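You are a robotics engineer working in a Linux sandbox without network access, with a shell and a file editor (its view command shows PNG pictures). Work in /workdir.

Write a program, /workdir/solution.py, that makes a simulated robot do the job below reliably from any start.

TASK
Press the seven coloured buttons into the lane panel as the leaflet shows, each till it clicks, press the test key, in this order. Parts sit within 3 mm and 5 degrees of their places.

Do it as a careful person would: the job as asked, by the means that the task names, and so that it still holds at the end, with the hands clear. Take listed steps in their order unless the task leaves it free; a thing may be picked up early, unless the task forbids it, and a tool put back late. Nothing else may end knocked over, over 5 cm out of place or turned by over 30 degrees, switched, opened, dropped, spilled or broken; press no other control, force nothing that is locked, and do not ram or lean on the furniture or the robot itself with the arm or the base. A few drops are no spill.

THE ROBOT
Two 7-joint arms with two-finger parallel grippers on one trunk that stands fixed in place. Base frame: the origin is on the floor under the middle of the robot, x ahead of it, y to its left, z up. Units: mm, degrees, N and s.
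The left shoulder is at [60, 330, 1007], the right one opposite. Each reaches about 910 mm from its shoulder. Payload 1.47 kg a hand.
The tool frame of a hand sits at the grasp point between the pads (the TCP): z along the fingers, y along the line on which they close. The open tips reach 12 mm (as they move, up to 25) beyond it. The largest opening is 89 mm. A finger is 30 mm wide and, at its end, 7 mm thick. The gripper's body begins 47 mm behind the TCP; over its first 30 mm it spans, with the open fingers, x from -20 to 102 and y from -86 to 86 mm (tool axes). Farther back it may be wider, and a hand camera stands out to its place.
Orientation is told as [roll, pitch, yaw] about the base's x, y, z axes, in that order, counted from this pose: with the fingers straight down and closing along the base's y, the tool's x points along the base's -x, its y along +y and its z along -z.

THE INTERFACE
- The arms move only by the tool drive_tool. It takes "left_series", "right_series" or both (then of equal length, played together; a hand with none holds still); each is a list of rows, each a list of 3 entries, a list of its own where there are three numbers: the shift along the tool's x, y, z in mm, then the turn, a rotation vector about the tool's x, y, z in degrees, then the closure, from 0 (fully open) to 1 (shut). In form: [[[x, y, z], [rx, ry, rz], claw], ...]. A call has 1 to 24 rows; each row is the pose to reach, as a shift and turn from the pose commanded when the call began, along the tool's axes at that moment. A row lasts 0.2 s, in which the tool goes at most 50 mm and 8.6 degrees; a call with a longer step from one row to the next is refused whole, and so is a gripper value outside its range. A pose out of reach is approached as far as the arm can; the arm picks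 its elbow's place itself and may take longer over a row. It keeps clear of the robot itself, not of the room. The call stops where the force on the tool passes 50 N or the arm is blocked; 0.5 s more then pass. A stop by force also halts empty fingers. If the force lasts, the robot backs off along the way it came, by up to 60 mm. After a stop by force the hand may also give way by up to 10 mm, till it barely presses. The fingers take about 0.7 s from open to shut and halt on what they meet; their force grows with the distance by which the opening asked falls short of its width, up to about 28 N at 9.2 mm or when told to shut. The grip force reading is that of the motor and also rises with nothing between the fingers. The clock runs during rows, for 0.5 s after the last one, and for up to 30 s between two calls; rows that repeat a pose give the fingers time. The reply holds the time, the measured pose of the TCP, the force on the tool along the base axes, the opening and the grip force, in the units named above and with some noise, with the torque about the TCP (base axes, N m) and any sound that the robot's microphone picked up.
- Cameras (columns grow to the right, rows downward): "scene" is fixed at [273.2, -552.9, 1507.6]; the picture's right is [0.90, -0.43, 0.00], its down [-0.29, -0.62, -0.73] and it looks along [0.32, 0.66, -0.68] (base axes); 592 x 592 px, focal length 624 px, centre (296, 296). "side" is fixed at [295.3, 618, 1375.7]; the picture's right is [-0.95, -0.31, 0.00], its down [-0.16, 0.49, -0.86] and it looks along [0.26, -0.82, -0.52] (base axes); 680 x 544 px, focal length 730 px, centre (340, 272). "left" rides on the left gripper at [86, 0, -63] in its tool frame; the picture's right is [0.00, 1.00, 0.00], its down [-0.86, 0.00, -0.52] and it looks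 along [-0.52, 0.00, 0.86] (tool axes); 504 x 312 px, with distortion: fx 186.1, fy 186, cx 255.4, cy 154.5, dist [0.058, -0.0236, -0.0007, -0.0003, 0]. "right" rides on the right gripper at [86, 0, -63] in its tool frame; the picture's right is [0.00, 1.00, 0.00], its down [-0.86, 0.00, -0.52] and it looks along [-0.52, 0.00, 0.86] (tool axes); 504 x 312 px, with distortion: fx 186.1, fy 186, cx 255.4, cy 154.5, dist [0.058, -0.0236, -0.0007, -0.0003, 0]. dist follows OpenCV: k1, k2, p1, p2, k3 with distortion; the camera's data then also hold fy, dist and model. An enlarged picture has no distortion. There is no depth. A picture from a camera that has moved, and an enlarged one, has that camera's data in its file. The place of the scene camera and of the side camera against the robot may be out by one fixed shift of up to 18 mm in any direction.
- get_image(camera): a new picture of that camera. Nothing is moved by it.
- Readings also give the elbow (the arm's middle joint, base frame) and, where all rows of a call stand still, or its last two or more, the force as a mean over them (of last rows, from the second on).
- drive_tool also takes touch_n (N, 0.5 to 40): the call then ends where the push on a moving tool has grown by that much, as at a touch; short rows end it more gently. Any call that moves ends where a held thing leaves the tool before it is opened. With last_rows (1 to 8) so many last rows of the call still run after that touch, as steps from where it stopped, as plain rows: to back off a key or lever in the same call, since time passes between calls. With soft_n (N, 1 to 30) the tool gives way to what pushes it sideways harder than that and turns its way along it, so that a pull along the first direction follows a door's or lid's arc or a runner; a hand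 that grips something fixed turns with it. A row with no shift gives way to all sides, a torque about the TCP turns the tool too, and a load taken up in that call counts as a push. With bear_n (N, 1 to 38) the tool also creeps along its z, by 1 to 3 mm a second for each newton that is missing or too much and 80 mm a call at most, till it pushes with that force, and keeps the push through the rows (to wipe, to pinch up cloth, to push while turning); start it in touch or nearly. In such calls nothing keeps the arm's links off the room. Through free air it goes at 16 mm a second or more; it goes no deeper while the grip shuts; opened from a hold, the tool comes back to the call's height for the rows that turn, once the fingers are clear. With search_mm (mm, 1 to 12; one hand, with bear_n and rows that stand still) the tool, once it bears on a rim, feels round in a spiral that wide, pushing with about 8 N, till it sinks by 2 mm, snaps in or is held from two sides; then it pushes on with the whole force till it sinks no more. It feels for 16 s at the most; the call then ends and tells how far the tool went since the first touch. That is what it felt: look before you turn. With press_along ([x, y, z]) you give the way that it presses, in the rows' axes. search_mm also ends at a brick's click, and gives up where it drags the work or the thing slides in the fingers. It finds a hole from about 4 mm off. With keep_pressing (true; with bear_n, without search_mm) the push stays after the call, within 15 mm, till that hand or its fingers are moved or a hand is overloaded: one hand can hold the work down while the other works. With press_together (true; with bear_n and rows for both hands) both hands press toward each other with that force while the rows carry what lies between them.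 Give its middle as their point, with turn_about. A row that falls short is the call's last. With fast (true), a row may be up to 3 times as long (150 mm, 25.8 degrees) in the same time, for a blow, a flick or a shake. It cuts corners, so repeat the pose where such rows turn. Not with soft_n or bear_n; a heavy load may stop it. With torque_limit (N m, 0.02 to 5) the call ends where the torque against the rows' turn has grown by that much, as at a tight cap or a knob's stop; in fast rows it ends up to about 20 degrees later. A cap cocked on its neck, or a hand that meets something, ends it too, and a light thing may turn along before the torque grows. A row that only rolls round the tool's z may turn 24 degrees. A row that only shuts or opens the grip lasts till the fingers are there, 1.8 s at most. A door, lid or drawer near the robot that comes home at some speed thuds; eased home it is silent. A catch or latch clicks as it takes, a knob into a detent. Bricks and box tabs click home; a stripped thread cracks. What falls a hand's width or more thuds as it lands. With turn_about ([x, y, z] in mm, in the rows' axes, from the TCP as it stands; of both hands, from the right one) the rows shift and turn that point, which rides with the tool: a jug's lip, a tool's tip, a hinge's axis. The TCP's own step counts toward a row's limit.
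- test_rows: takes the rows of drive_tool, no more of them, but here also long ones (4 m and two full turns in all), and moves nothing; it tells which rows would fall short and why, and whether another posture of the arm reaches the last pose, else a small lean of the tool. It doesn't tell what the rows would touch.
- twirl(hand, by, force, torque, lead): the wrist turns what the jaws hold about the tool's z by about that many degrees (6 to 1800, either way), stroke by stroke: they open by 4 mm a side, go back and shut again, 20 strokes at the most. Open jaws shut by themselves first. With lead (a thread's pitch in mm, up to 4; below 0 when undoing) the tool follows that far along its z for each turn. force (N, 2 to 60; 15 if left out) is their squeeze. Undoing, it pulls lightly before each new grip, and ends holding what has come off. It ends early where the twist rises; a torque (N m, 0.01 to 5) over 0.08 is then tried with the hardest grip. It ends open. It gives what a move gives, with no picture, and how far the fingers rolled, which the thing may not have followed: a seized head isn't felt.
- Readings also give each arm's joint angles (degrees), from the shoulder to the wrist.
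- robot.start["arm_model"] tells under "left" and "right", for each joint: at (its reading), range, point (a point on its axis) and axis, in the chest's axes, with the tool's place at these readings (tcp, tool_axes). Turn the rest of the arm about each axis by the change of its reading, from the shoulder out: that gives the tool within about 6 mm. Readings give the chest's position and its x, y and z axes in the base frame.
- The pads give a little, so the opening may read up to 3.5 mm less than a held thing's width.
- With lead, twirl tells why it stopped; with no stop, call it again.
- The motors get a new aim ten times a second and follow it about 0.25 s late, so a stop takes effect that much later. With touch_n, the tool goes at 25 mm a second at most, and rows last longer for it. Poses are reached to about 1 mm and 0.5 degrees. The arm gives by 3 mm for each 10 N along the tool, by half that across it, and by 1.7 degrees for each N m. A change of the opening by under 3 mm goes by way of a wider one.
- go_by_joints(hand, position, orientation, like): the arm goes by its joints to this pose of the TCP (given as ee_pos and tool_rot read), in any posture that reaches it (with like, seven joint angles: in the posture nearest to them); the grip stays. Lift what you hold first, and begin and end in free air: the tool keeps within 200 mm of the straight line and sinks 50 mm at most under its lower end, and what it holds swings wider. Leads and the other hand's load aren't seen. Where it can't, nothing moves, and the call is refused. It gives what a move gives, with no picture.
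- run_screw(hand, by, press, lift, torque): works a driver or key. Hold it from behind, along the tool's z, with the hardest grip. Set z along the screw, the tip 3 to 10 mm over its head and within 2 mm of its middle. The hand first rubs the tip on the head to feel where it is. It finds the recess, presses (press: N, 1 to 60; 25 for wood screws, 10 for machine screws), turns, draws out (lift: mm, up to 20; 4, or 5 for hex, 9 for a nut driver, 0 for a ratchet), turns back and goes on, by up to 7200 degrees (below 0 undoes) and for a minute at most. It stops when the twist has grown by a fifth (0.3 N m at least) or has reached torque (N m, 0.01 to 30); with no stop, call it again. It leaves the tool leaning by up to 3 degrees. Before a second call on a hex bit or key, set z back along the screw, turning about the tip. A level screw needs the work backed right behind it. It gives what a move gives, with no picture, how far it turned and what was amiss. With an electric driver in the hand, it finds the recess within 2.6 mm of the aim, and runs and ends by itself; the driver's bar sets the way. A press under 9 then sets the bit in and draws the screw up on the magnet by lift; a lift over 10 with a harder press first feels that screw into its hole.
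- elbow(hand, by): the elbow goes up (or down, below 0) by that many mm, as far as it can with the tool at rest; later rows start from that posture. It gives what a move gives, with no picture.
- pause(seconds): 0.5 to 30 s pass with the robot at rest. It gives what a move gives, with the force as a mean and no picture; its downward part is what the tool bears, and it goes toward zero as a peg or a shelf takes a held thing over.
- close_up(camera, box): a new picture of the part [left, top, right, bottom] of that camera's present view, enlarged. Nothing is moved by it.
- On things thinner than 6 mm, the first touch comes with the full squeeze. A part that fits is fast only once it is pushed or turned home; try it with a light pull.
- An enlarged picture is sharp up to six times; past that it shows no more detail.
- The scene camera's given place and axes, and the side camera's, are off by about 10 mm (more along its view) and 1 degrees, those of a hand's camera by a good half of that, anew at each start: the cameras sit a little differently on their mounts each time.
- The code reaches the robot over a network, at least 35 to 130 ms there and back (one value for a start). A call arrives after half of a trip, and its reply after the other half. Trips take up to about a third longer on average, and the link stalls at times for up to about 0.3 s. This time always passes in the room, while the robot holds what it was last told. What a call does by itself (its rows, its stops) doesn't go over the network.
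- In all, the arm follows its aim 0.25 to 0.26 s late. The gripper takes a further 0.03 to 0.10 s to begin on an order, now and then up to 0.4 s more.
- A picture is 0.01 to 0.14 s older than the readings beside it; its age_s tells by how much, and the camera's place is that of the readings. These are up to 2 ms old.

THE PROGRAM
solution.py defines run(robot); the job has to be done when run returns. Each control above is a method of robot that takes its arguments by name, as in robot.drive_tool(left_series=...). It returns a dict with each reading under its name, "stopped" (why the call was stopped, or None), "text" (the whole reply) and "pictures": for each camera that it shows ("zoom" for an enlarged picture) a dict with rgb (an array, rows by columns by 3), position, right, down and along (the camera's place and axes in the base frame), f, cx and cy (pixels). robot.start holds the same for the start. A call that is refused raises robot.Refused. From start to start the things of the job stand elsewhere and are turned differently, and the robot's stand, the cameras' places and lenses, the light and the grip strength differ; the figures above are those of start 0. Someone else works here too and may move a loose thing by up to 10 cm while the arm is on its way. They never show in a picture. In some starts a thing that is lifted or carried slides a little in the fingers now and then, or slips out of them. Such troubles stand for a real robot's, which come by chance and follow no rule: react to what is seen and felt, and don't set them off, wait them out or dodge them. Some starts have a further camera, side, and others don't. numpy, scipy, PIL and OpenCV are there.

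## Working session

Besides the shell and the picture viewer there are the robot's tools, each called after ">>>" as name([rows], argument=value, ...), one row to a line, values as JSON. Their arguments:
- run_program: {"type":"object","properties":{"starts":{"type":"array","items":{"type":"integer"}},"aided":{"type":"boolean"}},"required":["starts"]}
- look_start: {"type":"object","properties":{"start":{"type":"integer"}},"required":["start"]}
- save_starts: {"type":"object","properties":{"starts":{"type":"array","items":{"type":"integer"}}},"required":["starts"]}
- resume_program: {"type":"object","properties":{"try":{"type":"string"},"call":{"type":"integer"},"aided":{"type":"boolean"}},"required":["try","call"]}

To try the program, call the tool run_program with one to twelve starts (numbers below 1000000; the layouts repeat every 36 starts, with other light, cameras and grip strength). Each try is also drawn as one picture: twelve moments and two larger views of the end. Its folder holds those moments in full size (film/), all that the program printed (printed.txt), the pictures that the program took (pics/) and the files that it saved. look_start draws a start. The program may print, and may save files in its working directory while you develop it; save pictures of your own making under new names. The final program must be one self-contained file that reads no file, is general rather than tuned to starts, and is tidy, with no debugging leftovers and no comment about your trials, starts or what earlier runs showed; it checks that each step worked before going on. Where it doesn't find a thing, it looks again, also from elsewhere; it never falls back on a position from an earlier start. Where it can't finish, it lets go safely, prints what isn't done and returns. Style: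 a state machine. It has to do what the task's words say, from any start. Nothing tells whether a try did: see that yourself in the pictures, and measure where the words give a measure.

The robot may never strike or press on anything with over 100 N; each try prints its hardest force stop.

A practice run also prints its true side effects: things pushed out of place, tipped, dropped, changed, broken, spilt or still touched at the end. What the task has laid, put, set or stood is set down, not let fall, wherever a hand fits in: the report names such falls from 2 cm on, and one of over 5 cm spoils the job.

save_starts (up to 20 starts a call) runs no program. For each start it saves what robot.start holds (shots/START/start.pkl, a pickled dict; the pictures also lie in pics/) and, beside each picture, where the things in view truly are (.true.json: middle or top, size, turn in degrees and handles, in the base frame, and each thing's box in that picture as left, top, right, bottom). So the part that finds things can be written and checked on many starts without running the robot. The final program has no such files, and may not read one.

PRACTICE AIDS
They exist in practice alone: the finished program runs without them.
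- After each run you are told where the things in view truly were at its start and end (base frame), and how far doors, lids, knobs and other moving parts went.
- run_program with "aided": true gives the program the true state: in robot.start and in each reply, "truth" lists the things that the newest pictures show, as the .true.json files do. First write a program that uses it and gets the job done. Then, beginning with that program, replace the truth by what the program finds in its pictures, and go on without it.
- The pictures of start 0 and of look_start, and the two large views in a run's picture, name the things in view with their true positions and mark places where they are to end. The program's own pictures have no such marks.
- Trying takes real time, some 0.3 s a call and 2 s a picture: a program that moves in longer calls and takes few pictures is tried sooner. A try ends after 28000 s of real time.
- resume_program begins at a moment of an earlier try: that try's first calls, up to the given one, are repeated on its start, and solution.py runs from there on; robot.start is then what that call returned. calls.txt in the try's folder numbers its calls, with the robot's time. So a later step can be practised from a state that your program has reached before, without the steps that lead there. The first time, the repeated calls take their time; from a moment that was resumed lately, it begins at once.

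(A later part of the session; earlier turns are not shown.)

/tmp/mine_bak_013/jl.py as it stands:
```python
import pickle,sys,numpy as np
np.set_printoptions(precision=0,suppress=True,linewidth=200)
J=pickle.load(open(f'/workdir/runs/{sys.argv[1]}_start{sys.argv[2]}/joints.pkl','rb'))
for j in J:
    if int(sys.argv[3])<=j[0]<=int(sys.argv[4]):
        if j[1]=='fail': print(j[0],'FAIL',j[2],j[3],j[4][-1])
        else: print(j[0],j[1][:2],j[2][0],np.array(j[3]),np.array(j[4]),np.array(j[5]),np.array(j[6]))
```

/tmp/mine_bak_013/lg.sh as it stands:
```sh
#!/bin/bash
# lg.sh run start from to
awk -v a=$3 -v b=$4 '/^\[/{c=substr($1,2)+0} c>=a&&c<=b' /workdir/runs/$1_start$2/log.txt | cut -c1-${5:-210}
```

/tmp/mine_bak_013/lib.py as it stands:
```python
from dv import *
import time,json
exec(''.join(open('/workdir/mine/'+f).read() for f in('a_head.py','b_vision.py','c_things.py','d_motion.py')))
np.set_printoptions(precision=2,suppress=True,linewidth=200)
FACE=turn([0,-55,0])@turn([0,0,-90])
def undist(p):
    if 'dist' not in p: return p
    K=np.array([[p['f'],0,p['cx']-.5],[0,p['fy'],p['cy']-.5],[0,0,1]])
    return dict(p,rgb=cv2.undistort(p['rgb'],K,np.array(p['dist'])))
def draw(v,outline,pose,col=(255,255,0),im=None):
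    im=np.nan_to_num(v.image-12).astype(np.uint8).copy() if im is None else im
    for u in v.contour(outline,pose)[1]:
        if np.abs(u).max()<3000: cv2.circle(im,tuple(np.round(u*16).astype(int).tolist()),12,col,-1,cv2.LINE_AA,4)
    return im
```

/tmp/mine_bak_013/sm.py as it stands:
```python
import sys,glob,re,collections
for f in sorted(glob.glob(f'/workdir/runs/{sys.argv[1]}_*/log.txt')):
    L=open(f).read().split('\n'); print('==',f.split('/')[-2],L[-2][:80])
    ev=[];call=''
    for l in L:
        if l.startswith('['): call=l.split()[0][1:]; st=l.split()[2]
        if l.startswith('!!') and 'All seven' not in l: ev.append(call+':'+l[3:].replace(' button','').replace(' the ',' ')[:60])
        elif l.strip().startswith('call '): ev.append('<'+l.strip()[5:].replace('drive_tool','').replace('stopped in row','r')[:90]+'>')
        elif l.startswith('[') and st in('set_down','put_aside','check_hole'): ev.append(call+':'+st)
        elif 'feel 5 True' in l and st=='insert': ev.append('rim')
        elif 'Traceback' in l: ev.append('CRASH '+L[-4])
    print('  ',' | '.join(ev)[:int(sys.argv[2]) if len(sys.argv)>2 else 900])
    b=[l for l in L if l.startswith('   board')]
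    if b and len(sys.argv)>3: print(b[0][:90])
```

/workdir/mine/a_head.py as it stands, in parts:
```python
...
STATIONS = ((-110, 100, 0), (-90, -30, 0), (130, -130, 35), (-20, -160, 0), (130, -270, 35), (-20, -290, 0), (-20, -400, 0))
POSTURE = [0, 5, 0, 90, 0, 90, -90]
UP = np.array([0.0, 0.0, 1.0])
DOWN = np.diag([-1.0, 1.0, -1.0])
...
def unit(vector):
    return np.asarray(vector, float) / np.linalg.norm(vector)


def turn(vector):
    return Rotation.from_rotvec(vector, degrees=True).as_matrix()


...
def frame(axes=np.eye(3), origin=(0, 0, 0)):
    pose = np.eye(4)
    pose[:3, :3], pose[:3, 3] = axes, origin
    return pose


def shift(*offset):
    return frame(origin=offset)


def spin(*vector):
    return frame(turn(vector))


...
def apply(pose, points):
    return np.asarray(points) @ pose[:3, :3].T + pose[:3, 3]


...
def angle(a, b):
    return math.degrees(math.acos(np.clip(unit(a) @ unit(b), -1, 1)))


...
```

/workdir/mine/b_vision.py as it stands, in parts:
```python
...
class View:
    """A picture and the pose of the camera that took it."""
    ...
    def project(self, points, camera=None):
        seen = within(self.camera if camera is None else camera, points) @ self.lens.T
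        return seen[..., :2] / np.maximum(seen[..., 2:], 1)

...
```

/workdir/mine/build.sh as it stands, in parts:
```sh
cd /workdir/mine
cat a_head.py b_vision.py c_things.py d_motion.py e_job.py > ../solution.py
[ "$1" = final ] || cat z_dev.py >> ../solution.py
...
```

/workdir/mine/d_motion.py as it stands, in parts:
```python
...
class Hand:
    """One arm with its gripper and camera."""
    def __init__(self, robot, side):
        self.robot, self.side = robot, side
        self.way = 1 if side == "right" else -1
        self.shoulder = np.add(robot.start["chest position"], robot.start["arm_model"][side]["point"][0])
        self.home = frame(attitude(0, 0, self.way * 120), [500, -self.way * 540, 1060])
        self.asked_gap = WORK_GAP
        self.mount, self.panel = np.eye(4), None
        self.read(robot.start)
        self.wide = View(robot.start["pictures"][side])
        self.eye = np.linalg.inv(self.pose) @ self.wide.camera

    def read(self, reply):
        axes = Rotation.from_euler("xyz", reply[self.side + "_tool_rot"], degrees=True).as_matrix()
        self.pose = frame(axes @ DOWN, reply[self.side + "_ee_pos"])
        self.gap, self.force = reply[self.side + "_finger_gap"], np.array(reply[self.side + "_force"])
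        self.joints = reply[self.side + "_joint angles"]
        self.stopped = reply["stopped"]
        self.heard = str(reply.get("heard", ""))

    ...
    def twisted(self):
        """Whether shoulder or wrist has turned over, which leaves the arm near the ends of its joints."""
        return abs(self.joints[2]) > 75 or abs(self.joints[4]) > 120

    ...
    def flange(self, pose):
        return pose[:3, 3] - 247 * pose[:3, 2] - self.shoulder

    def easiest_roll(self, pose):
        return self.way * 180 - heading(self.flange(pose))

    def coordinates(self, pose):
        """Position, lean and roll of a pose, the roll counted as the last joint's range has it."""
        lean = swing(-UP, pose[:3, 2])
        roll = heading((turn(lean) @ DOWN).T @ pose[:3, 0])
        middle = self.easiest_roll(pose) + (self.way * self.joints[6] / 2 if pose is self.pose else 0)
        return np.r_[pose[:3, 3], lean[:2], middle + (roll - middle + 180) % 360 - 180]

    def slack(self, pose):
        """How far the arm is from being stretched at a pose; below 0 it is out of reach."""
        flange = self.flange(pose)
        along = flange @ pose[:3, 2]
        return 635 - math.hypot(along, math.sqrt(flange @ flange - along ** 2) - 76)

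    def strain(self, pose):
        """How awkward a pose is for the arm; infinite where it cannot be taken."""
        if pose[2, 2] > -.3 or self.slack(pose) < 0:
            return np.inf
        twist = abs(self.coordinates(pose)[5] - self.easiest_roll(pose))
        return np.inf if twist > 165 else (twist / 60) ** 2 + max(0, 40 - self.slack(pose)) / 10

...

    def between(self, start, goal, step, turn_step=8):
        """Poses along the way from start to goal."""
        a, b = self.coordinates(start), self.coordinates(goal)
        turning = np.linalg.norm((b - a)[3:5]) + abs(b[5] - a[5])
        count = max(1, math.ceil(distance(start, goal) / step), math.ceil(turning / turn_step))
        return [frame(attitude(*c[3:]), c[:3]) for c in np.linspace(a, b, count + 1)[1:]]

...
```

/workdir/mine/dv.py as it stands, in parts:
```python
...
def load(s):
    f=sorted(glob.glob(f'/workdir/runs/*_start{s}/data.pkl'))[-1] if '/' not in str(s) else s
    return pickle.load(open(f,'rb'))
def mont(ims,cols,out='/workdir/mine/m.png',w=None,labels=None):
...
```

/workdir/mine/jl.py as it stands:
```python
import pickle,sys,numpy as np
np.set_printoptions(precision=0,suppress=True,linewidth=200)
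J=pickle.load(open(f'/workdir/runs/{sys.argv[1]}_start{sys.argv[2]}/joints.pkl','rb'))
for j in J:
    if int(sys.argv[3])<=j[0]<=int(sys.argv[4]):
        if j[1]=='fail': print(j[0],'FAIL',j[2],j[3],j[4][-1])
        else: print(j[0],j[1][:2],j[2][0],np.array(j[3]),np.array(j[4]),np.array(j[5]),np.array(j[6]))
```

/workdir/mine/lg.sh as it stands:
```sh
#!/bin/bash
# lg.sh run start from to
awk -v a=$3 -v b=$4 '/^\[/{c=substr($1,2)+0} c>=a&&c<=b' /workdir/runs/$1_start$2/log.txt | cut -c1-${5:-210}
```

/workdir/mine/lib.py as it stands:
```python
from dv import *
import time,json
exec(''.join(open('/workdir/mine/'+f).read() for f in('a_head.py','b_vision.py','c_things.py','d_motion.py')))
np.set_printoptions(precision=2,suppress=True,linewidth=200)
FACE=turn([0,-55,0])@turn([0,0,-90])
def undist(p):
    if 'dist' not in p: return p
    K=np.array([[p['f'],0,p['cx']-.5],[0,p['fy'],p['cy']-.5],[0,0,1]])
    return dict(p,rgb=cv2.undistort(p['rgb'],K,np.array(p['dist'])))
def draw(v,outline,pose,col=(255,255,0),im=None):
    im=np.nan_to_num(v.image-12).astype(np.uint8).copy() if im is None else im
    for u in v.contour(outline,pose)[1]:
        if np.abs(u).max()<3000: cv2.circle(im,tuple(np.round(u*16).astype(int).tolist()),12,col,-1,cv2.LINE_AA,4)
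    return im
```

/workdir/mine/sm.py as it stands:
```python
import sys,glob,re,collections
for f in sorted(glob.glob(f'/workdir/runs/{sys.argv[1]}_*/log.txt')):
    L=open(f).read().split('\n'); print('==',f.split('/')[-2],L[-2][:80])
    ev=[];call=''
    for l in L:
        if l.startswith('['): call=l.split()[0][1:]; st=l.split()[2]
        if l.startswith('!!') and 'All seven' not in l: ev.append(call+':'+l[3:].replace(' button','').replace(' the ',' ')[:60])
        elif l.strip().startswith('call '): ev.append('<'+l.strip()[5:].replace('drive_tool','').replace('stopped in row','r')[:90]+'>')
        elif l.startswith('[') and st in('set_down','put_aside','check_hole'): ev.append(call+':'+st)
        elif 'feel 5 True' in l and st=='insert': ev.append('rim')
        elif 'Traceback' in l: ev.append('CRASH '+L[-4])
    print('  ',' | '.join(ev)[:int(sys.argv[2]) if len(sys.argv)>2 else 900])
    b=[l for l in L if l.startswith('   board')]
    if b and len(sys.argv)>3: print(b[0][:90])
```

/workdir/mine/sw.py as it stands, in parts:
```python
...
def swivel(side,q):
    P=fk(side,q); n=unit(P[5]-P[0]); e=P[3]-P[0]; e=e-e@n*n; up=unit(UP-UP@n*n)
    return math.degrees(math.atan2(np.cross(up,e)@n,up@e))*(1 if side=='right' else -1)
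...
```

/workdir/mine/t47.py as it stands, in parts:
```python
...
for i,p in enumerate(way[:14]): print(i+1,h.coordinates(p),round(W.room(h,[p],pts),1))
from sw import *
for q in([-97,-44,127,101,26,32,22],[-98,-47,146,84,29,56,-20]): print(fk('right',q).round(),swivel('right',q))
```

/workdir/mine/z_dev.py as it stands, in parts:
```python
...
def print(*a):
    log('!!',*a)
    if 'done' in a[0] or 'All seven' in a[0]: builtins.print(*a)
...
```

```bash
cd /workdir/mine; python sm.py 014 1100 b; python sw.py 014
```

```text
== 014_start75 END 273.1 calls 238 real 286 cpu 50
   126:set_down | 158:set_down | 158:set_down: left hand did not get through (None) | 161:put_aside | 163:set_down | 163:set_down: left hand did not get through (None) | 166:put_aside | 168:set_down | 168:set_down: left hand did not get through (None) | 171:put_aside | 173:set_down | 173:set_down: left hand did not get through (None) | 176:put_aside | 178:set_down | 178:set_down: left hand did not get through (None) | 181:put_aside | 183:set_down | 183:set_down: left hand did not get through (None) | 186:put_aside | 188:set_down | 188:set_down: left hand did not get through (None) | 191:put_aside | 193:set_down | 193:set_down: left hand did not get through (None) | 196:put_aside | 198:set_down | 198:set_down: left hand did not get through (None) | 201:put_aside | 203:set_down | 203:set_down: left hand did not get through (None) | 206:put_aside | 208:set_down | 208:set_down: left hand did not get through (None) | 211:put_aside | 213:set_down | 213:set_down: left hand did not get through (None) | 216:put_aside | 218:set_down | 218:set_down: left hand did not get through (None) | 221:put_a
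   board [238.5 -81.2 131.9] 12 true [257.2 -71.7 132.8] -78.0 holder [496.6 -68.6 752.2] 
== 014_start76 END 448.3 calls 294 real 383 cpu 59
   
   board [257.5 -85.  131.9] -4 true [279.6 -91.6 133.1] -94.0 holder [ 495.2 -120.1  751.
== 014_start77 END 473.9 calls 308 real 395 cpu 56
   rim | rim
   board [ 231.5 -148.3  131.9] -4 true [ 255.1 -162.3  132.8] -92.0 holder [ 492.7 -174.9
== 014_start79 END 601.3 calls 375 real 440 cpu 57
   
   board [ 265.6 -120.5  131.9] 0 true [ 287.  -138.7  132.6] -91.0 holder [547.6 180.9 75
== 014_start80 END 712.3 calls 482 real 606 cpu 104
   231:set_down | 300:set_down | 327:set_down | 335:locate: left hand cannot get away from table
   board [ 229.7 -104.9  131.9] 12 true [ 251.5 -100.6  133.1] -78.0 holder [546.1 -71.  7
== 014_start83 END 1133.2 calls 500 real 1419 cpu 803
   6:calibrate: left hand did not get through (None) | 29:find_panel: panel is not in sight | 60:find_panel: panel is not in sight | 91:find_panel: panel is not in sight | 122:find_panel: panel is not in sight | 153:find_panel: panel is not in sight | 184:find_panel: panel is not in sight | 215:find_panel: panel is not in sight | 246:find_panel: panel is not in sight | 277:find_panel: panel is not in sight | 308:find_panel: panel is not in sight | 339:find_panel: panel is not in sight | 370:find_panel: panel is not in sight | 401:find_panel: panel is not in sight | 432:find_panel: panel is not in sight | 463:find_panel: panel is not in sight | 493:Not done: red, white, green, yellow, blue, black, orange, te
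== 014_start86 END 463.2 calls 307 real 391 cpu 59
   rim
   board [225.2 -63.4 131.9] -3 true [247.6 -63.4 132.8] -92.0 holder [ 496.4 -120.8  752.
== 014_start94 END 769.0 calls 579 real 701 cpu 128
   117:set_down | 160:set_down | 200:locate: left hand cannot get away from table | 204:survey: left hand cannot get away from table | 215:survey: left hand cannot get away from table | 226:survey: left hand cannot get away from table | 237:survey: left hand cannot get away from table | 441:choose: there is no way to take orange
   board [ 214.4 -165.9  131.9] -1 true [ 239.8 -171.1  133.1] -90.0 holder [496.7  29.7 7
```

View /workdir/mine/m.png

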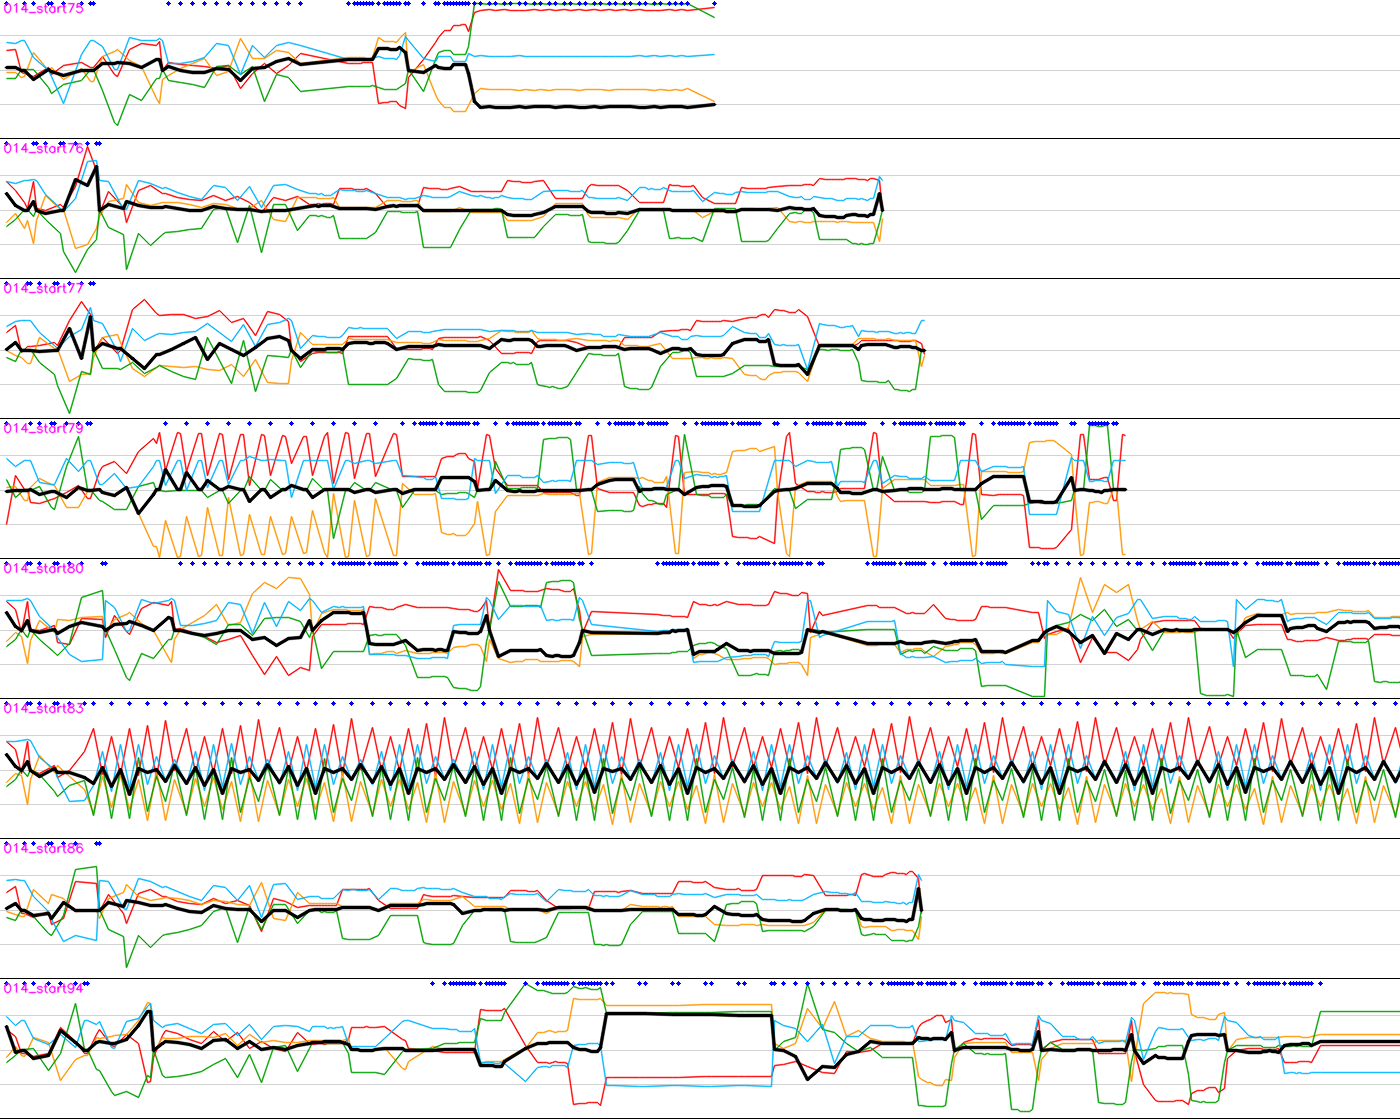

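```bash
cd /workdir/mine; python - <<'E'
s=open('jl.py').read()
s=s.replace("if j[1]=='fail': print(j[0],'FAIL',j[2],j[3],j[4][-1])","if j[1]=='fail':\n            if j[3]!='route': print(j[0],'FAIL',j[2][0],j[3][:40],j[4][-1])")
s=s.replace(",np.array(j[6]))",",np.array(j[6]),round(swivel(j[2],j[3])))").replace("import pickle,sys,numpy as np","from sw import *")
open('jl.py','w').write(s)
E
python jl.py 014 79 42 62; echo; python jl.py 014 83 0 34; ./lg.sh 014 83 0 32; echo; python jl.py 014 75 132 163 | awk 'NR<12||NR>17'
```

```text
42 dr r [ 44.  49.   8.  74. -51.   5. -46.] [551. 323. 935.] [ 54.  -1. -39.] [ 239. -144. 1158.] 6
46 dr r [101.  78. -63.  71.   8.   9.  95.] [455. 389. 878.] [-48.  51. 152.] [  54.  -35. 1046.] -61
48 FAIL l joint 7 at its end  [ 575.  525. 1097.   -4.  -50. -373.]
51 dr r [ 136.   19. -149.  126.   20.   62.  -70.] [ 491. -371. 1025.] [   4.   11. -132.] [  42. -276. 1303.] -12
52 dr r [ 123.   -2. -148.  100.   -1.   79.  -84.] [ 501. -539. 1061.] [   0.   -0. -120.] [ 112. -360. 1297.] 1
53 go r [ 151.   -2. -176.  100.   -0.   79.  -85.] [ 500. -540. 1060.] [   0.   -0. -120.] [ 111. -356. 1298.] 0
55 dr l [  51.  -51.  -80.  136.   -4.   11. -139.] [ 546.  578. 1042.] [-62.   5.  79.] [ -39.  535. 1198.] 53
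59 dr r [ 151.   -2. -176.  100.   -0.   79.  -85.] [ 500. -540. 1060.] [   0.    0. -120.] [ 114. -353. 1297.] 0
60 go r [ 150.   -2. -175.  100.   -0.   79.  -85.] [ 500. -540. 1060.] [  -0.    0. -120.] [ 114. -353. 1297.] 0
62 dr l [  48.  -46.  -70.  148.   -2.    0. -131.] [ 546.  488. 1043.] [-62.   6.  79.] [ -33.  510. 1226.] 46

2 dr l [  76.  -47.  -32.  133.  -44.   75. -124.] [ 417.  199. 1102.] [  0. -25.   0.] [  41.  516. 1236.] 41
5 dr r [  55.  -36.   -8.  125.  -24.   75. -129.] [ 368. -133. 1155.] [ -0. -25.   0.] [ -13. -444. 1271.] 9
7 go r [-10.   2. -15. 100.   0.  79. -86.] [ 500. -540. 1060.] [   0.   -0. -120.] [ 115. -355. 1299.] -1
9 dr l [ 76. -19. -90.  99. -18.  81. -72.] [ 501.  540. 1059.] [  0.   0. 120.] [  90.  434. 1284.] 23
10 go l [ -2.   2. -24. 100.   1.  78. -86.] [ 500.  540. 1060.] [  0.   0. 120.] [ 116.  353. 1297.] -1
13 dr l [ -9. -23.  39. 144. -13.  34.  87.] [459. 151. 964.] [  16.   26. -130.] [ -11.  285. 1290.] -16
15 FAIL l the arm would meet the robot's body [482. 158. 982.  23. -37. -44.]
18 dr l [ 11. -30.  -7. 165. -58.   0. -45.] [455. 233. 962.] [-45.  -5.  77.] [ -42.  357. 1287.] 4
19 dr l [-20. -28.  11. 165. -70. -20. -70.] [455. 251. 960.] [-43. -28.  52.] [ -21.  289. 1290.] -6
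23 dr l [ -0.  22. -16. 177. -41. -82.  23.] [404. 262. 876.] [  48.   51. -153.] [ 217.  348. 1261.] -7
25 FAIL l the arm would meet the robot's body [ 404.  140.  876.   30.  -58. -176.]
28 dr l [ 48.  22. -52. 180. -28. -81.  27.] [405. 251. 881.] [  29.   57. -168.] [ 183.  257. 1268.] -20
31 dr l [ 109.   37. -115.  146. -118.  -40.  127.] [405. 250. 881.] [ -2.  25. 176.] [  55.  166. 1256.] -36
34 dr r [-11. -16. -18. 125.  10.  48. -94.] [ 500. -539. 1060.] [  22.   12. -118.] [  29. -338. 1304.] 6
[0 0s] find_panel red left tries 0
     tests failed {'fp0.92': 1, 'fp0.85': 1}
   panel [562.2 201.8 831. ]
[6 4s] calibrate red left tries 0
     tests failed {'fp0.73': 1, "l the arm would meet the robot's body": 2, 'fp0.84': 1, 'fp0.82': 1}
!! calibrate: the left hand did not get through (None)
[28 37s] recover red left tries 1
[29 38s] find_panel red left tries 1
     tests failed {'fp0.43': 2, 'fp0.45': 2, 'fp0.25': 5, 'fp0.34': 5, 'fp0.30': 4, 'fp0.29': 6, 'fp0.28': 3, 'fp0.20': 2, 'fp0.49': 1, 'fp0.23': 3, 'fp0.35': 3, 'fp0.18': 1, 'fp0.22': 1, 'fp0.32': 1, 'fp0.36':
!! find_panel: the panel is not in sight

132 dr l [-84.  57.  74. 150. -52.  29. -56.] [407. 205. 772.] [-0. 33. 90.] [ 136.  575. 1152.] 55
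133 dr l [-94.  58.  83. 151. -47.  37. -60.] [407. 228. 806.] [-0. 33. 90.] [  97.  585. 1155.] 58
135 dr l [-101.   35.   99.   98.  -35.   89.  -59.] [ 498.  539. 1062.] [  0.  -0. 120.] [  80.  500. 1250.] 45
136 go l [-19.   2.  -7. 100.   0.  79. -86.] [ 500.  540. 1060.] [  0.   0. 120.] [ 114.  355. 1298.] 0
137 FAIL l the arm would meet the robot's body [ 302.  231.  799.  -24.  -37. -183.]
138 FAIL l the arm would meet the robot's body [ 311.  252.  800.   -9.  -43. -132.]
141 dr l [ 28. -30.  14. 175. -58.  31.  42.] [317. 214. 831.] [-36.  10. 128.] [ -37.  368. 1286.] -7
145 dr l [ 71. -14. -64. 158.  29.  24.  55.] [397. 222. 810.] [  12.  -22. -109.] [  90.  388. 1296.] 13
146 dr l [ 86.  -5. -81. 151.  45.  36.  56.] [408. 224. 806.] [  0. -30. -90.] [ 113.  353. 1300.] 5
148 dr l [104.  -4. -98. 151.  51.  35.  53.] [407. 219. 798.] [ -0. -30. -88.] [ 119.  342. 1298.] 3
149 dr l [104.  -3. -98. 152.  52.  34.  54.] [406. 219. 797.] [  0. -30. -88.] [ 115.  339. 1299.] 3
156 dr l [102.   8. -94. 150.  62.  44.  49.] [407. 205. 807.] [  0. -30. -88.] [ 105.  280. 1299.] -8
158 dr l [151.  79. -62. 170. 175.  35. -73.] [388. 206. 811.] [ -0.  60. 165.] [-174.  149. 1036.] -83
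160 dr l [157.  91. -50. 169. 176.  37. -56.] [389. 206. 797.] [ -0.  60. 165.] [-196.  176.  970.] -98
163 dr l [158.  90. -53. 171. 172.  36. -55.] [388. 207. 811.] [ -0.  60. 165.] [-194.  185.  979.] -97
```

```bash
cd /workdir/mine; python jl.py 014 94 150 265 | awk 'NR%2==1 || /FAIL/' | head -60; ./lg.sh 014 94 170 204 160
```

```text
150 dr l [ -6.   8.   3. 137.  18.  55.  27.] [409. 300. 799.] [   0.  -24. -136.] [ 154.  341. 1291.] 0
152 dr l [ -6.   8.   3. 137.  18.  55.  27.] [410. 300. 800.] [   0.  -24. -136.] [ 154.  341. 1291.] 0
154 dr l [ -6.  11.   4. 139.  19.  50.  26.] [401. 293. 772.] [  -0.  -24. -136.] [ 168.  336. 1283.] 1
156 dr l [ -6.  11.   4. 139.  20.  50.  26.] [401. 293. 772.] [   0.  -24. -136.] [ 168.  338. 1284.] 1
158 dr l [ -6.   6.   3. 138.  19.  56.  28.] [400. 293. 808.] [   0.  -24. -137.] [ 144.  335. 1292.] 0
162 dr l [104.  59. -30. 163.  77. -34.  45.] [390. 290. 777.] [   0.   65. -150.] [  22.   55. 1115.] -42
164 dr l [104.  59. -30. 163.  78. -34.  45.] [390. 289. 776.] [   0.   65. -150.] [  19.   55. 1120.] -42
166 dr l [103.  60. -29. 162.  77. -34.  46.] [391. 289. 770.] [   0.   65. -150.] [  23.   55. 1111.] -42
168 dr l [108.  54. -26. 160.  97. -35.  28.] [359. 270. 786.] [   0.   65. -149.] [  -2.   73. 1140.] -31
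169 FAIL l the arm would meet the robot's body [ 321.  292.  850.  -15.  -33. -229.]
170 FAIL l the arm would meet the robot's body [ 306.  333.  822.  -24.  -37. -183.]
171 FAIL l the arm would meet the robot's body [ 295.  298.  810.   -0.  -47. -180.]
172 FAIL l the arm would meet the robot's body [ 319.  304.  848.   15.  -33. -131.]
179 dr l [ -32.   23.   46.  121.  157.  -46. -151.] [409. 299. 827.] [  -0.   -0. -180.] [ 205.  375. 1265.] 16
182 dr l [ -34.   24.   48.  122.  154.  -44. -148.] [409. 300. 816.] [   0.    0. -180.] [ 208.  379. 1260.] 18
184 dr l [ -32.   28.   47.  124.  148.  -41. -143.] [407. 299. 787.] [   0.    0. -180.] [ 224.  389. 1248.] 20
186 dr l [ -32.   29.   48.  123.  148.  -41. -143.] [409. 299. 787.] [   0.   -0. -180.] [ 228.  391. 1246.] 21
188 dr l [ -32.   28.   47.  124.  148.  -41. -143.] [409. 299. 786.] [  0.   0. 180.] [ 224.  385. 1249.] 20
191 dr l [-143.    8.  134.  144.  166.   12. -176.] [523. 390. 897.] [   0.   55. -180.] [  77.  363. 1300.] 6
194 dr l [-140.    3.  132.  142.  163.   14. -169.] [538. 389. 889.] [   0.   55. -180.] [  99.  348. 1303.] 2
196 dr l [-139.   -1.  132.  140.  161.   16. -164.] [549. 390. 880.] [  -0.   55. -180.] [ 115.  335. 1300.] -1
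198 dr l [-138.   -4.  132.  139.  158.   18. -160.] [557. 390. 875.] [   0.   55. -180.] [ 129.  325. 1297.] -3
200 dr l [-145.    8.  137.  143.  165.   12. -174.] [524. 391. 898.] [   0.   55. -180.] [  77.  363. 1300.] 6
204 dr l [ -72.   78.  118.  108.   95.  -94. -175.] [510. 477. 992.] [-14.  18. 143.] [ 192.  584. 1093.] 95
205 FAIL l joint 6, 7 at its end  [ 500.  540. 1060.    0.    0. -120.]
206 FAIL l joint 6, 7 at its end  [ 500.  540. 1060.    0.    0. -120.]
207 FAIL l joint 6, 7 at its end  [ 500.  540. 1060.    0.    0. -120.]
208 FAIL l joint 6, 7 at its end  [ 500.  540. 1060.    0.    0. -120.]
209 FAIL l joint 6, 7 at its end  [ 510.  477. 1060.    0.  -23. -146.]
210 FAIL l joint 6, 7 at its end  [ 510.  477. 1060.    0.  -23. -146.]
211 FAIL l joint 6, 7 at its end  [ 510.  477. 1060.    0.  -23. -146.]
212 FAIL l joint 6, 7 at its end  [ 510.  477. 1060.    0.  -23. -146.]
215 dr l [ -71.   77.  118.  106.   96.  -95. -176.] [ 510.  475. 1004.] [-14.  18. 143.] [ 197.  578. 1095.] 95
216 FAIL l joint 6, 7 at its end  [ 500.  540. 1060.    0.    0. -120.]
217 FAIL l joint 6, 7 at its end  [ 500.  540. 1060.    0.    0. -120.]
218 FAIL l joint 6, 7 at its end  [ 500.  540. 1060.    0.    0. -120.]
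219 FAIL l joint 6, 7 at its end  [ 500.  540. 1060.    0.    0. -120.]
220 FAIL l joint 6, 7 at its end  [ 510.  475. 1060.    0.  -23. -146.]
221 FAIL l joint 6, 7 at its end  [ 510.  475. 1060.    0.  -23. -146.]
222 FAIL l joint 6, 7 at its end  [ 510.  475. 1060.    0.  -23. -146.]
223 FAIL l joint 6, 7 at its end  [ 510.  475. 1060.    0.  -23. -146.]
226 dr l [ -71.   75.  118.  105.   98.  -95. -176.] [ 509.  474. 1014.] [-14.  19. 144.] [ 192.  578. 1106.] 93
227 FAIL l joint 6, 7 at its end  [ 500.  540. 1060.    0.    0. -120.]
228 FAIL l joint 6, 7 at its end  [ 500.  540. 1060.    0.    0. -120.]
229 FAIL l joint 6, 7 at its end  [ 500.  540. 1060.    0.    0. -120.]
230 FAIL l joint 6, 7 at its end  [ 500.  540. 1060.    0.    0. -120.]
231 FAIL l joint 6, 7 at its end  [ 509.  474. 1060.    1.  -23. -146.]
232 FAIL l joint 6, 7 at its end  [ 509.  474. 1060.    1.  -23. -146.]
233 FAIL l joint 6, 7 at its end  [ 509.  474. 1060.    1.  -23. -146.]
234 FAIL l joint 6, 7 at its end  [ 509.  474. 1060.    1.  -23. -146.]
237 dr l [ -71.   74.  119.  104.   98.  -95. -175.] [ 508.  472. 1025.] [-14.  19. 144.] [ 195.  574. 1113.] 93
238 FAIL l joint 6, 7 at its end  [ 500.  540. 1060.    0.    0. -120.]
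239 FAIL l joint 6, 7 at its end  [ 500.  540. 1060.    0.    0. -120.]
240 FAIL l joint 6, 7 at its end  [ 500.  540. 1060.    0.    0. -120.]
241 FAIL l joint 6, 7 at its end  [ 500.  540. 1060.    0.    0. -120.]
242 FAIL l joint 6, 7 at its end  [ 508.  472. 1060.    1.  -24. -146.]
243 FAIL l joint 6, 7 at its end  [ 508.  472. 1060.    1.  -24. -146.]
244 FAIL l joint 6, 7 at its end  [ 508.  472. 1060.    1.  -24. -146.]
245 FAIL l joint 6, 7 at its end  [ 508.  472. 1060.    1.  -24. -146.]
248 dr l [ -71.   72.  119.  103.  100.  -95. -176.] [ 508.  470. 1035.] [-14.  19. 144.] [ 191.  571. 1126.] 91
[176 244s] choose red left tries 4
   plan left follow 0 cost -15 take [ 408.1  299.5  786.2    0.     0.  -180. ] put [ 556.2  390.   873.5    0.2  -55.1 -180.2] grip [-0.   0.  28.5]
[177 244s] approach red left tries 4
     best_sighting red 0.82 [408.3 299.4 757.6] tilt 0 0
   err [ 0.3 -0.6 -0.4] tilt 0
[180 250s] grasp red left tries 4
     feel 5 False rest [-0.9  0.  -0.5] F [-0.1  0.3 -0.7]  
   gap 23.9 grip [-0.4  0.  28.1]
[189 264s] carry red left tries 4
[191 267s] insert red left tries 4
     in_fingers 0.83 [-0.8  0.5 28.3] exp [-0.4  0.  28.1] true [-1.3 -0.2 27.7] swivel 0.6
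     feel 5 False rest [-0.5 -0.2 -0.2] F [ 0.8  1.1 -0.4]  ('hole', array([ 0.2,  0.2, 10.2]))
     feel 16 True rest [-0.2 -0.1 -5.8] F [-0.3 -1.5  1.1] snap ('hole', array([ 0.4,  0.6, -0.2]))
[200 282s] advance red left tries 4
[200 282s] locate white left tries 0
!! locate: the left hand cannot get away from the table
[202 285s] recover white left tries 2
[204 288s] survey white left tries 2
     no route left [ 510.3  476.8  992.3    0.3  -22.9 -145.5] [ 500.  540. 1060.    0.    0. -120.] rooms 112.6 295.1
     no route left [ 510.3  476.8  992.3    0.3  -22.9 -145.5] [ 510.3  476.8 1060.     0.3  -22.9 -145.5] rooms 112.6 168.2
     tests failed {'l joint 6, 7 at its end ': 8}
!! survey: the left hand cannot get away from the table
```

```bash
cd /workdir; cat > solution.py <<'E'
import numpy as np
def run(robot):
    def show(tag,r): print(tag,np.round(r['right_joint angles']),np.round(r['right_ee_pos']),round(r['t'],1),r['text'][:150].replace('\n',' ') if tag.startswith('a') else '')
    def go(tag,p,like):
        try: show(tag,robot.go_by_joints(hand='right',position=p,orientation=[0,0,-120],like=like))
        except robot.Refused as e: print(tag,'refused',e)
    show('start',robot.start)
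    go('a like',[500,-540,1060],[0,5,0,90,0,90,-90])
    go('b exact',[500,-540,1060],[-25,2,0,100,0,79,-85])
    go('c flipback',[500,-540,1060],[150,-2,-174,100,0,79,-85])
    go('d exact+',[500,-540,1060],[25,2,0,100,0,79,-85])
    go('e far',[570,-540,1060],[0,5,0,90,0,90,-90])
    go('f flipback',[570,-540,1060],[150,-12,-174,90,0,79,-85])
    go('g far',[570,-540,1060],[0,5,0,90,0,90,-90])
    go('h flipback',[570,-540,1060],[-150,-12,174,90,0,79,-85])
    go('i far',[570,-540,1060],[0,5,0,90,0,90,-90])
    go('j wristflip',[570,-540,1060],[-22,12,0,90,170,-80,90])
    go('k far',[570,-540,1060],[0,5,0,90,0,90,-90])
    show('a elbow',robot.elbow(hand='right',by=-60))
    show('a elbow',robot.elbow(hand='right',by=200))
E
```

```text
(no output)
```

>>> resume_program(try="014_start79", call=52, aided=true)

```text
start 79: the program ran to its end; ended at 111 s after 13 calls; force stops 0; side effects: none; picture: runs/015_start79/film.png
truly, at the start (base frame, mm): red lane button middle [380.0, 184.0, 758.0], turned -36.0 degrees; white lane button middle [506.0, 353.0, 758.0], turned -146.0 degrees; green lane button middle [748.0, 291.0, 758.0], turned 11.0 degrees; yellow lane button middle [422.0, 81.0, 758.0], turned 51.0 degrees; blue lane button middle [683.0, 264.0, 758.0], turned -60.0 degrees; black lane button middle [454.0, 347.0, 758.0], turned 54.0 degrees; orange lane button middle [623.0, 86.0, 758.0], turned -131.0 degrees; test key middle [592.0, 360.0, 811.0], slid to -0.0 (shut 0.0, open 3.0); button holder middle [546.0, 180.0, 752.0], turned -90.0 degrees; scrap tray middle [656.0, -125.0, 755.0], turned -90.0 degrees; fork hood middle [586.0, -240.0, 768.0], turned -90.0 degrees
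truly, at the end (base frame, mm): red lane button middle [380.0, 184.0, 758.0], turned -36.0 degrees; white lane button middle [506.0, 353.0, 758.0], turned -146.0 degrees; green lane button middle [748.0, 291.0, 758.0], turned 11.0 degrees; yellow lane button middle [422.0, 81.0, 758.0], turned 51.0 degrees; blue lane button middle [683.0, 264.0, 758.0], turned -60.0 degrees; black lane button middle [454.0, 347.0, 758.0], turned 54.0 degrees; orange lane button middle [623.0, 86.0, 758.0], turned -131.0 degrees; test key middle [592.0, 360.0, 811.0], slid to -0.0 (shut 0.0, open 3.0); divider plate middle [556.0, 720.0, 792.0], turned 0.0 degrees; divider plate middle [556.0, 756.0, 792.0], turned 0.0 degrees; worn tine middle [656.0, -672.0, 748.0], turned -1.0 degrees; clamp plate middle [726.0, -550.0, 745.0], turned -90.0 degrees; divider plate middle [556.0, 792.0, 792.0], turned 0.0 degrees; worn tine middle [656.0, -724.0, 748.0], turned 1.0 degrees; new tine middle [708.0, -380.0, 748.0], turned -91.0 degrees; plate holder middle [556.0, 775.0, 758.0], turned -90.0 degrees
truly, parts that move: test key slides from 0 (shut) to 3 (open) mm: -0 at the start, -0 to -0 on the way, -0 at the end
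start [ 122.   -2. -147.   99.   -1.   79.  -85.] [ 501. -539. 1061.] 72.9 
a like [ 151.   -2. -176.  100.   -0.   79.  -85.] [ 500. -540. 1060.] 76.4 t: 76.4 left_ee_pos: [499.7, 539.8, 1060.3] left_tool_rot: [-0.3, 0.1, 120.1] left_force: [0.4, -0.1, 0.4] left_ft_torque: [-0.04, -0.02, -0.01] left_
b exact [ 150.   -1. -175.  100.   -0.   78.  -85.] [ 500. -540. 1060.] 80.6 
c flipback [ 150.   -1. -175.  100.   -0.   78.  -85.] [ 500. -540. 1060.] 81.6 
d exact+ [ 151.   -1. -176.  100.   -0.   78.  -85.] [ 500. -540. 1060.] 85.3 
e far [-12.  15. -12.  83.   3.  82. -84.] [ 570. -540. 1060.] 89.3 
f flipback [ 144.  -16. -163.   83.   -5.   82.  -79.] [ 571. -540. 1060.] 93.2 
g far [-12.  15. -13.  83.   3.  82. -85.] [ 570. -541. 1060.] 97.0 
h flipback [-169.  -18.  138.   83.   12.   83.  -90.] [ 570. -540. 1060.] 100.9 
i far [-12.  15. -12.  83.   3.  82. -84.] [ 570. -540. 1060.] 104.8 
j wristflip [-27.  15.   6.  83.  -2.  82. -81.] [ 570. -540. 1060.] 105.9 
k far [-15.  15.  -9.  83.   2.  82. -84.] [ 570. -540. 1060.] 107.1 
a elbow [  33.   42.  -86.   80.   42.   94. -108.] [ 570. -540. 1060.] 109.0 t: 109.0 left_ee_pos: [500.1, 540.2, 1060.5] left_tool_rot: [0.1, 0.1, 120.1] left_force: [0.0, 0.5, -0.8] left_ft_torque: [-0.04, 0.01, 0.0] left_fin
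a elbow [ -8.  15. -18.  83.   4.  82. -85.] [ 570. -540. 1060.] 110.9 t: 110.9 left_ee_pos: [500.1, 539.8, 1060.3] left_tool_rot: [0.1, 0.2, 120.1] left_force: [-0.1, 0.9, -0.1] left_ft_torque: [0.02, -0.01, -0.01] left_
```

```bash
cd /workdir/mine; cat > ed.py <<'E'
def sub(f,a,b,n=1):
    s=open(f).read(); assert a in s,(f,a); open(f,'w').write(s.replace(a,b) if n==0 else s.replace(a,b,n))
def between(f,a,b,new):
    s=open(f).read(); i=s.index(a); j=s.index(b,i) if b else len(s); open(f,'w').write(s[:i]+new+s[j:])
E
python - <<'E'
from ed import *
sub('d_motion.py','[500, -self.way * 540, 1060]','[570, -self.way * 540, 1060]')
sub('a_head.py','POSTURE = [0, 5, 0, 90, 0, 90, -90]','POSTURE = [0, 15, 0, 85, 0, 85, -85]\nUPPER_ARM, FOREARM, WRIST, HAND = 298, 351, 76, 247')
sub('d_motion.py','247 * pose','HAND * pose')
sub('d_motion.py','along ** 2) - 76)','along ** 2) - WRIST)')
sub('d_motion.py','abs(self.joints[4]) > 120','abs(self.joints[4]) > 115 or self.joints[5] < 0')
between('d_motion.py','    def strain(self, pose):','    def between(','''    def posture(self, pose):
        """With the elbow up: its place and the wrist's (from the shoulder), and the axis of the forearm's joint."""
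        flange, axis = self.flange(pose), pose[:3, 2]
        forearm = unit(flange * [1, 1, 0]) + UP
        for _ in range(3):
            wrist = flange - WRIST * unit(forearm - forearm @ axis * axis)
            span = np.linalg.norm(wrist)
            along, above = wrist / span, unit(UP * span ** 2 - wrist * wrist[2])
            bend = math.acos(min(1, (span ** 2 + FOREARM ** 2 - UPPER_ARM ** 2) / (2 * span * FOREARM)))
            forearm = math.cos(bend + .22) * along - math.sin(bend + .22) * above
        return wrist + FOREARM * (math.sin(bend) * above - math.cos(bend) * along), wrist, forearm

    def strain(self, pose):
        """How awkward a pose is for the arm; infinite where it cannot be taken."""
        if pose[2, 2] > -.3 or (slack := self.slack(pose)) < 0:
            return np.inf
        elbow, wrist, forearm = self.posture(pose)
        twist = abs(self.coordinates(pose)[5] - self.easiest_roll(pose))
        stretched, folded = (40 - slack) / 10, (300 - np.linalg.norm(wrist)) / 10
        leaning_back = (70 - elbow @ unit(wrist * [1, 1, 0])) / 40
        straight_wrist = (35 - angle(forearm, pose[:3, 2])) / 5
        turned_wrist = (angle(np.cross(forearm, pose[:3, 2]), np.cross(UP, wrist)) - 80) / 10
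        near_trunk = (250 - np.linalg.norm((self.shoulder + wrist)[:2] * [1, .6])) / 10
        troubles = stretched, folded, leaning_back, straight_wrist, turned_wrist, near_trunk
        return np.inf if twist > 165 else (twist / 60) ** 2 + sum(max(0, trouble) for trouble in troubles)

    def forearm(self, pose):
        """Balls (centre and radius) that cover the wrist and the lower forearm."""
        elbow, wrist, _ = self.posture(pose)
        return np.c_[self.shoulder + wrist + np.outer((0, 100, 200), unit(elbow - wrist)), (85, 70, 65)]

''')
E
cat > t_ik.py <<'E'
from sw import *
import types
H={k:Hand(types.SimpleNamespace(start=st),k) for k in('left','right')}
rows=[]
for f in sorted(glob.glob(f'/workdir/runs/{sys.argv[1]}_*/joints.pkl')):
    for j in pickle.load(open(f,'rb')):
        if j[1]=='fail': continue
        h=H[j[2]]; P=frame(Rotation.from_euler('xyz',j[5],degrees=True).as_matrix()@DOWN,j[4]); q=j[3]
        e,w,fa=h.posture(P); sv=swivel(j[2],q)
        rows.append((h.strain(P)-((h.coordinates(P)[5]-h.easiest_roll(P))/60)**2,sv,*q,angle(fa,P[:3,2]),angle(np.cross(fa,P[:3,2]),np.cross(UP,w)),np.linalg.norm(w),np.linalg.norm(e+h.shoulder-j[6])))
R=np.array(rows); ok=(abs(R[:,1])<4)&(R[:,7]>0)
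print(ok.sum(),np.percentile(R[ok,7]-R[ok,9],[5,50,95]),np.percentile(abs(R[ok,6])-R[ok,10],[5,50,95]),np.percentile(R[ok,12],[50,95]))
for a,b in((0,.01),(.01,1),(1,2),(2,4),(4,6),(6,9),(9,14),(14,1e9)):
    m=(R[:,0]>=a-1e-6)&(R[:,0]<b); print(a,b,m.sum(),'swivel>40',(abs(R[m,1])>40).mean().round(2),'twisted',((abs(R[m,4])>75)|(abs(R[m,6])>115)|(R[m,7]<0)).mean().round(2))
E
python t_ik.py 014; python t_plan.py 3 7 8 11 22 16 6 31
```

```text
468 [-2.09 -0.09  1.46] [-20.51   0.18   4.45] [ 5.26 18.29]
0 0.01 403 swivel>40 0.09 twisted 0.11
0.01 1 334 swivel>40 0.09 twisted 0.25
1 2 133 swivel>40 0.06 twisted 0.11
2 4 164 swivel>40 0.09 twisted 0.14
4 6 63 swivel>40 0.17 twisted 0.24
6 9 148 swivel>40 0.2 twisted 0.7
9 14 148 swivel>40 0.21 twisted 0.91
14 1000000000.0 140 swivel>40 0.31 twisted 0.89
3 r1 -6 l24 4.2s | r0 -15 l0 3.8s | r0 -8 l0 2.7s | r0 -15 l0 3.7s | r0 -13 l0 3.6s | r0 -14 l0 2.9s | r0 -12 l0 3.5s
7 l0 -7 l12 2.2s | l0 -5 l0 1.5s | l0 4 l24 1.4s | l0 -1 l0 3.0s | l0 -3 l24 1.1s | l0 -6 l0 1.7s | l0 -5 l0 2.3s
8 r0 -8 l12 2.2s | r0 -15 l0 4.3s | r0 -15 l0 3.6s | r0 -14 l0 2.2s | r1 0 l24 3.8s | r0 -3 l12 1.9s | r0 -15 l0 3.3s
11 r0 -13 l0 2.9s | r0 -15 l0 3.4s | r0 0 l24 0.8s | r0 -10 l12 3.9s | r2 16 l36 10.2s | r0 -15 l0 2.7s | r0 -7 l12 2.4s
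22 l2 16 l49 8.7s | r0 -8 l12 1.8s | r0 -14 l0 2.5s | r0 -15 l0 2.5s | l0 3 l24 0.7s | r0 -8 l12 2.0s | l0 -2 l24 0.7s
16 l0 -2 l12 1.9s | r0 -8 l12 2.1s | r0 -15 l0 2.3s | r0 -15 l0 2.5s | l0 0 l24 0.5s | r0 -9 l12 1.8s | r0 -9 l0 1.8s
6 r0 -12 l0 1.5s | r0 -15 l0 3.3s | r0 -15 l0 2.6s | r0 -13 l0 1.8s | r0 -14 l0 2.9s | r0 -2 l12 0.7s | r0 -9 l0 1.9s
31 r0 3 l24 0.4s | r0 -15 l0 2.6s | r0 -13 l0 3.3s | r0 -12 l0 1.6s | r0 -14 l0 3.1s | r0 -3 l12 0.6s | r0 -2 l0 1.6s
```

```bash
cd /workdir/mine; python - <<'E'
from lib import *
ims=[]
for s in (75,76,79,94):
    D=[d for d in load(f'/workdir/runs/014_start{s}/data.pkl') if d['tag']=='measure_board'][:4]
    for d in D:
        v=View(d['pic'],d['mount']); L=D[-1]['truth']['leaflet']
        B=frame(turn([0,0,L['yaw']+90]),L['centre'])@shift(-30,0,0)@spin(0,-63,0)
        im=d['pic']['rgb'].copy(); c=v.project(apply(B,[(148,210,0),(148,-210,0),(-148,-210,0),(-148,210,0)])); cv2.polylines(im,[c.astype(np.int32)],True,(255,0,0),1); ims.append(im)
print(L)
mont(ims,4,w=400)
E
```

```text
{'name': 'leaflet', 'centre': [804.0, 131.0, 873.0], 'size': [420.0, 193.0, 265.0], 'yaw': -90.0, 'tilt': 0, 'foot_top_z': [740.0, 1005.0]}
```

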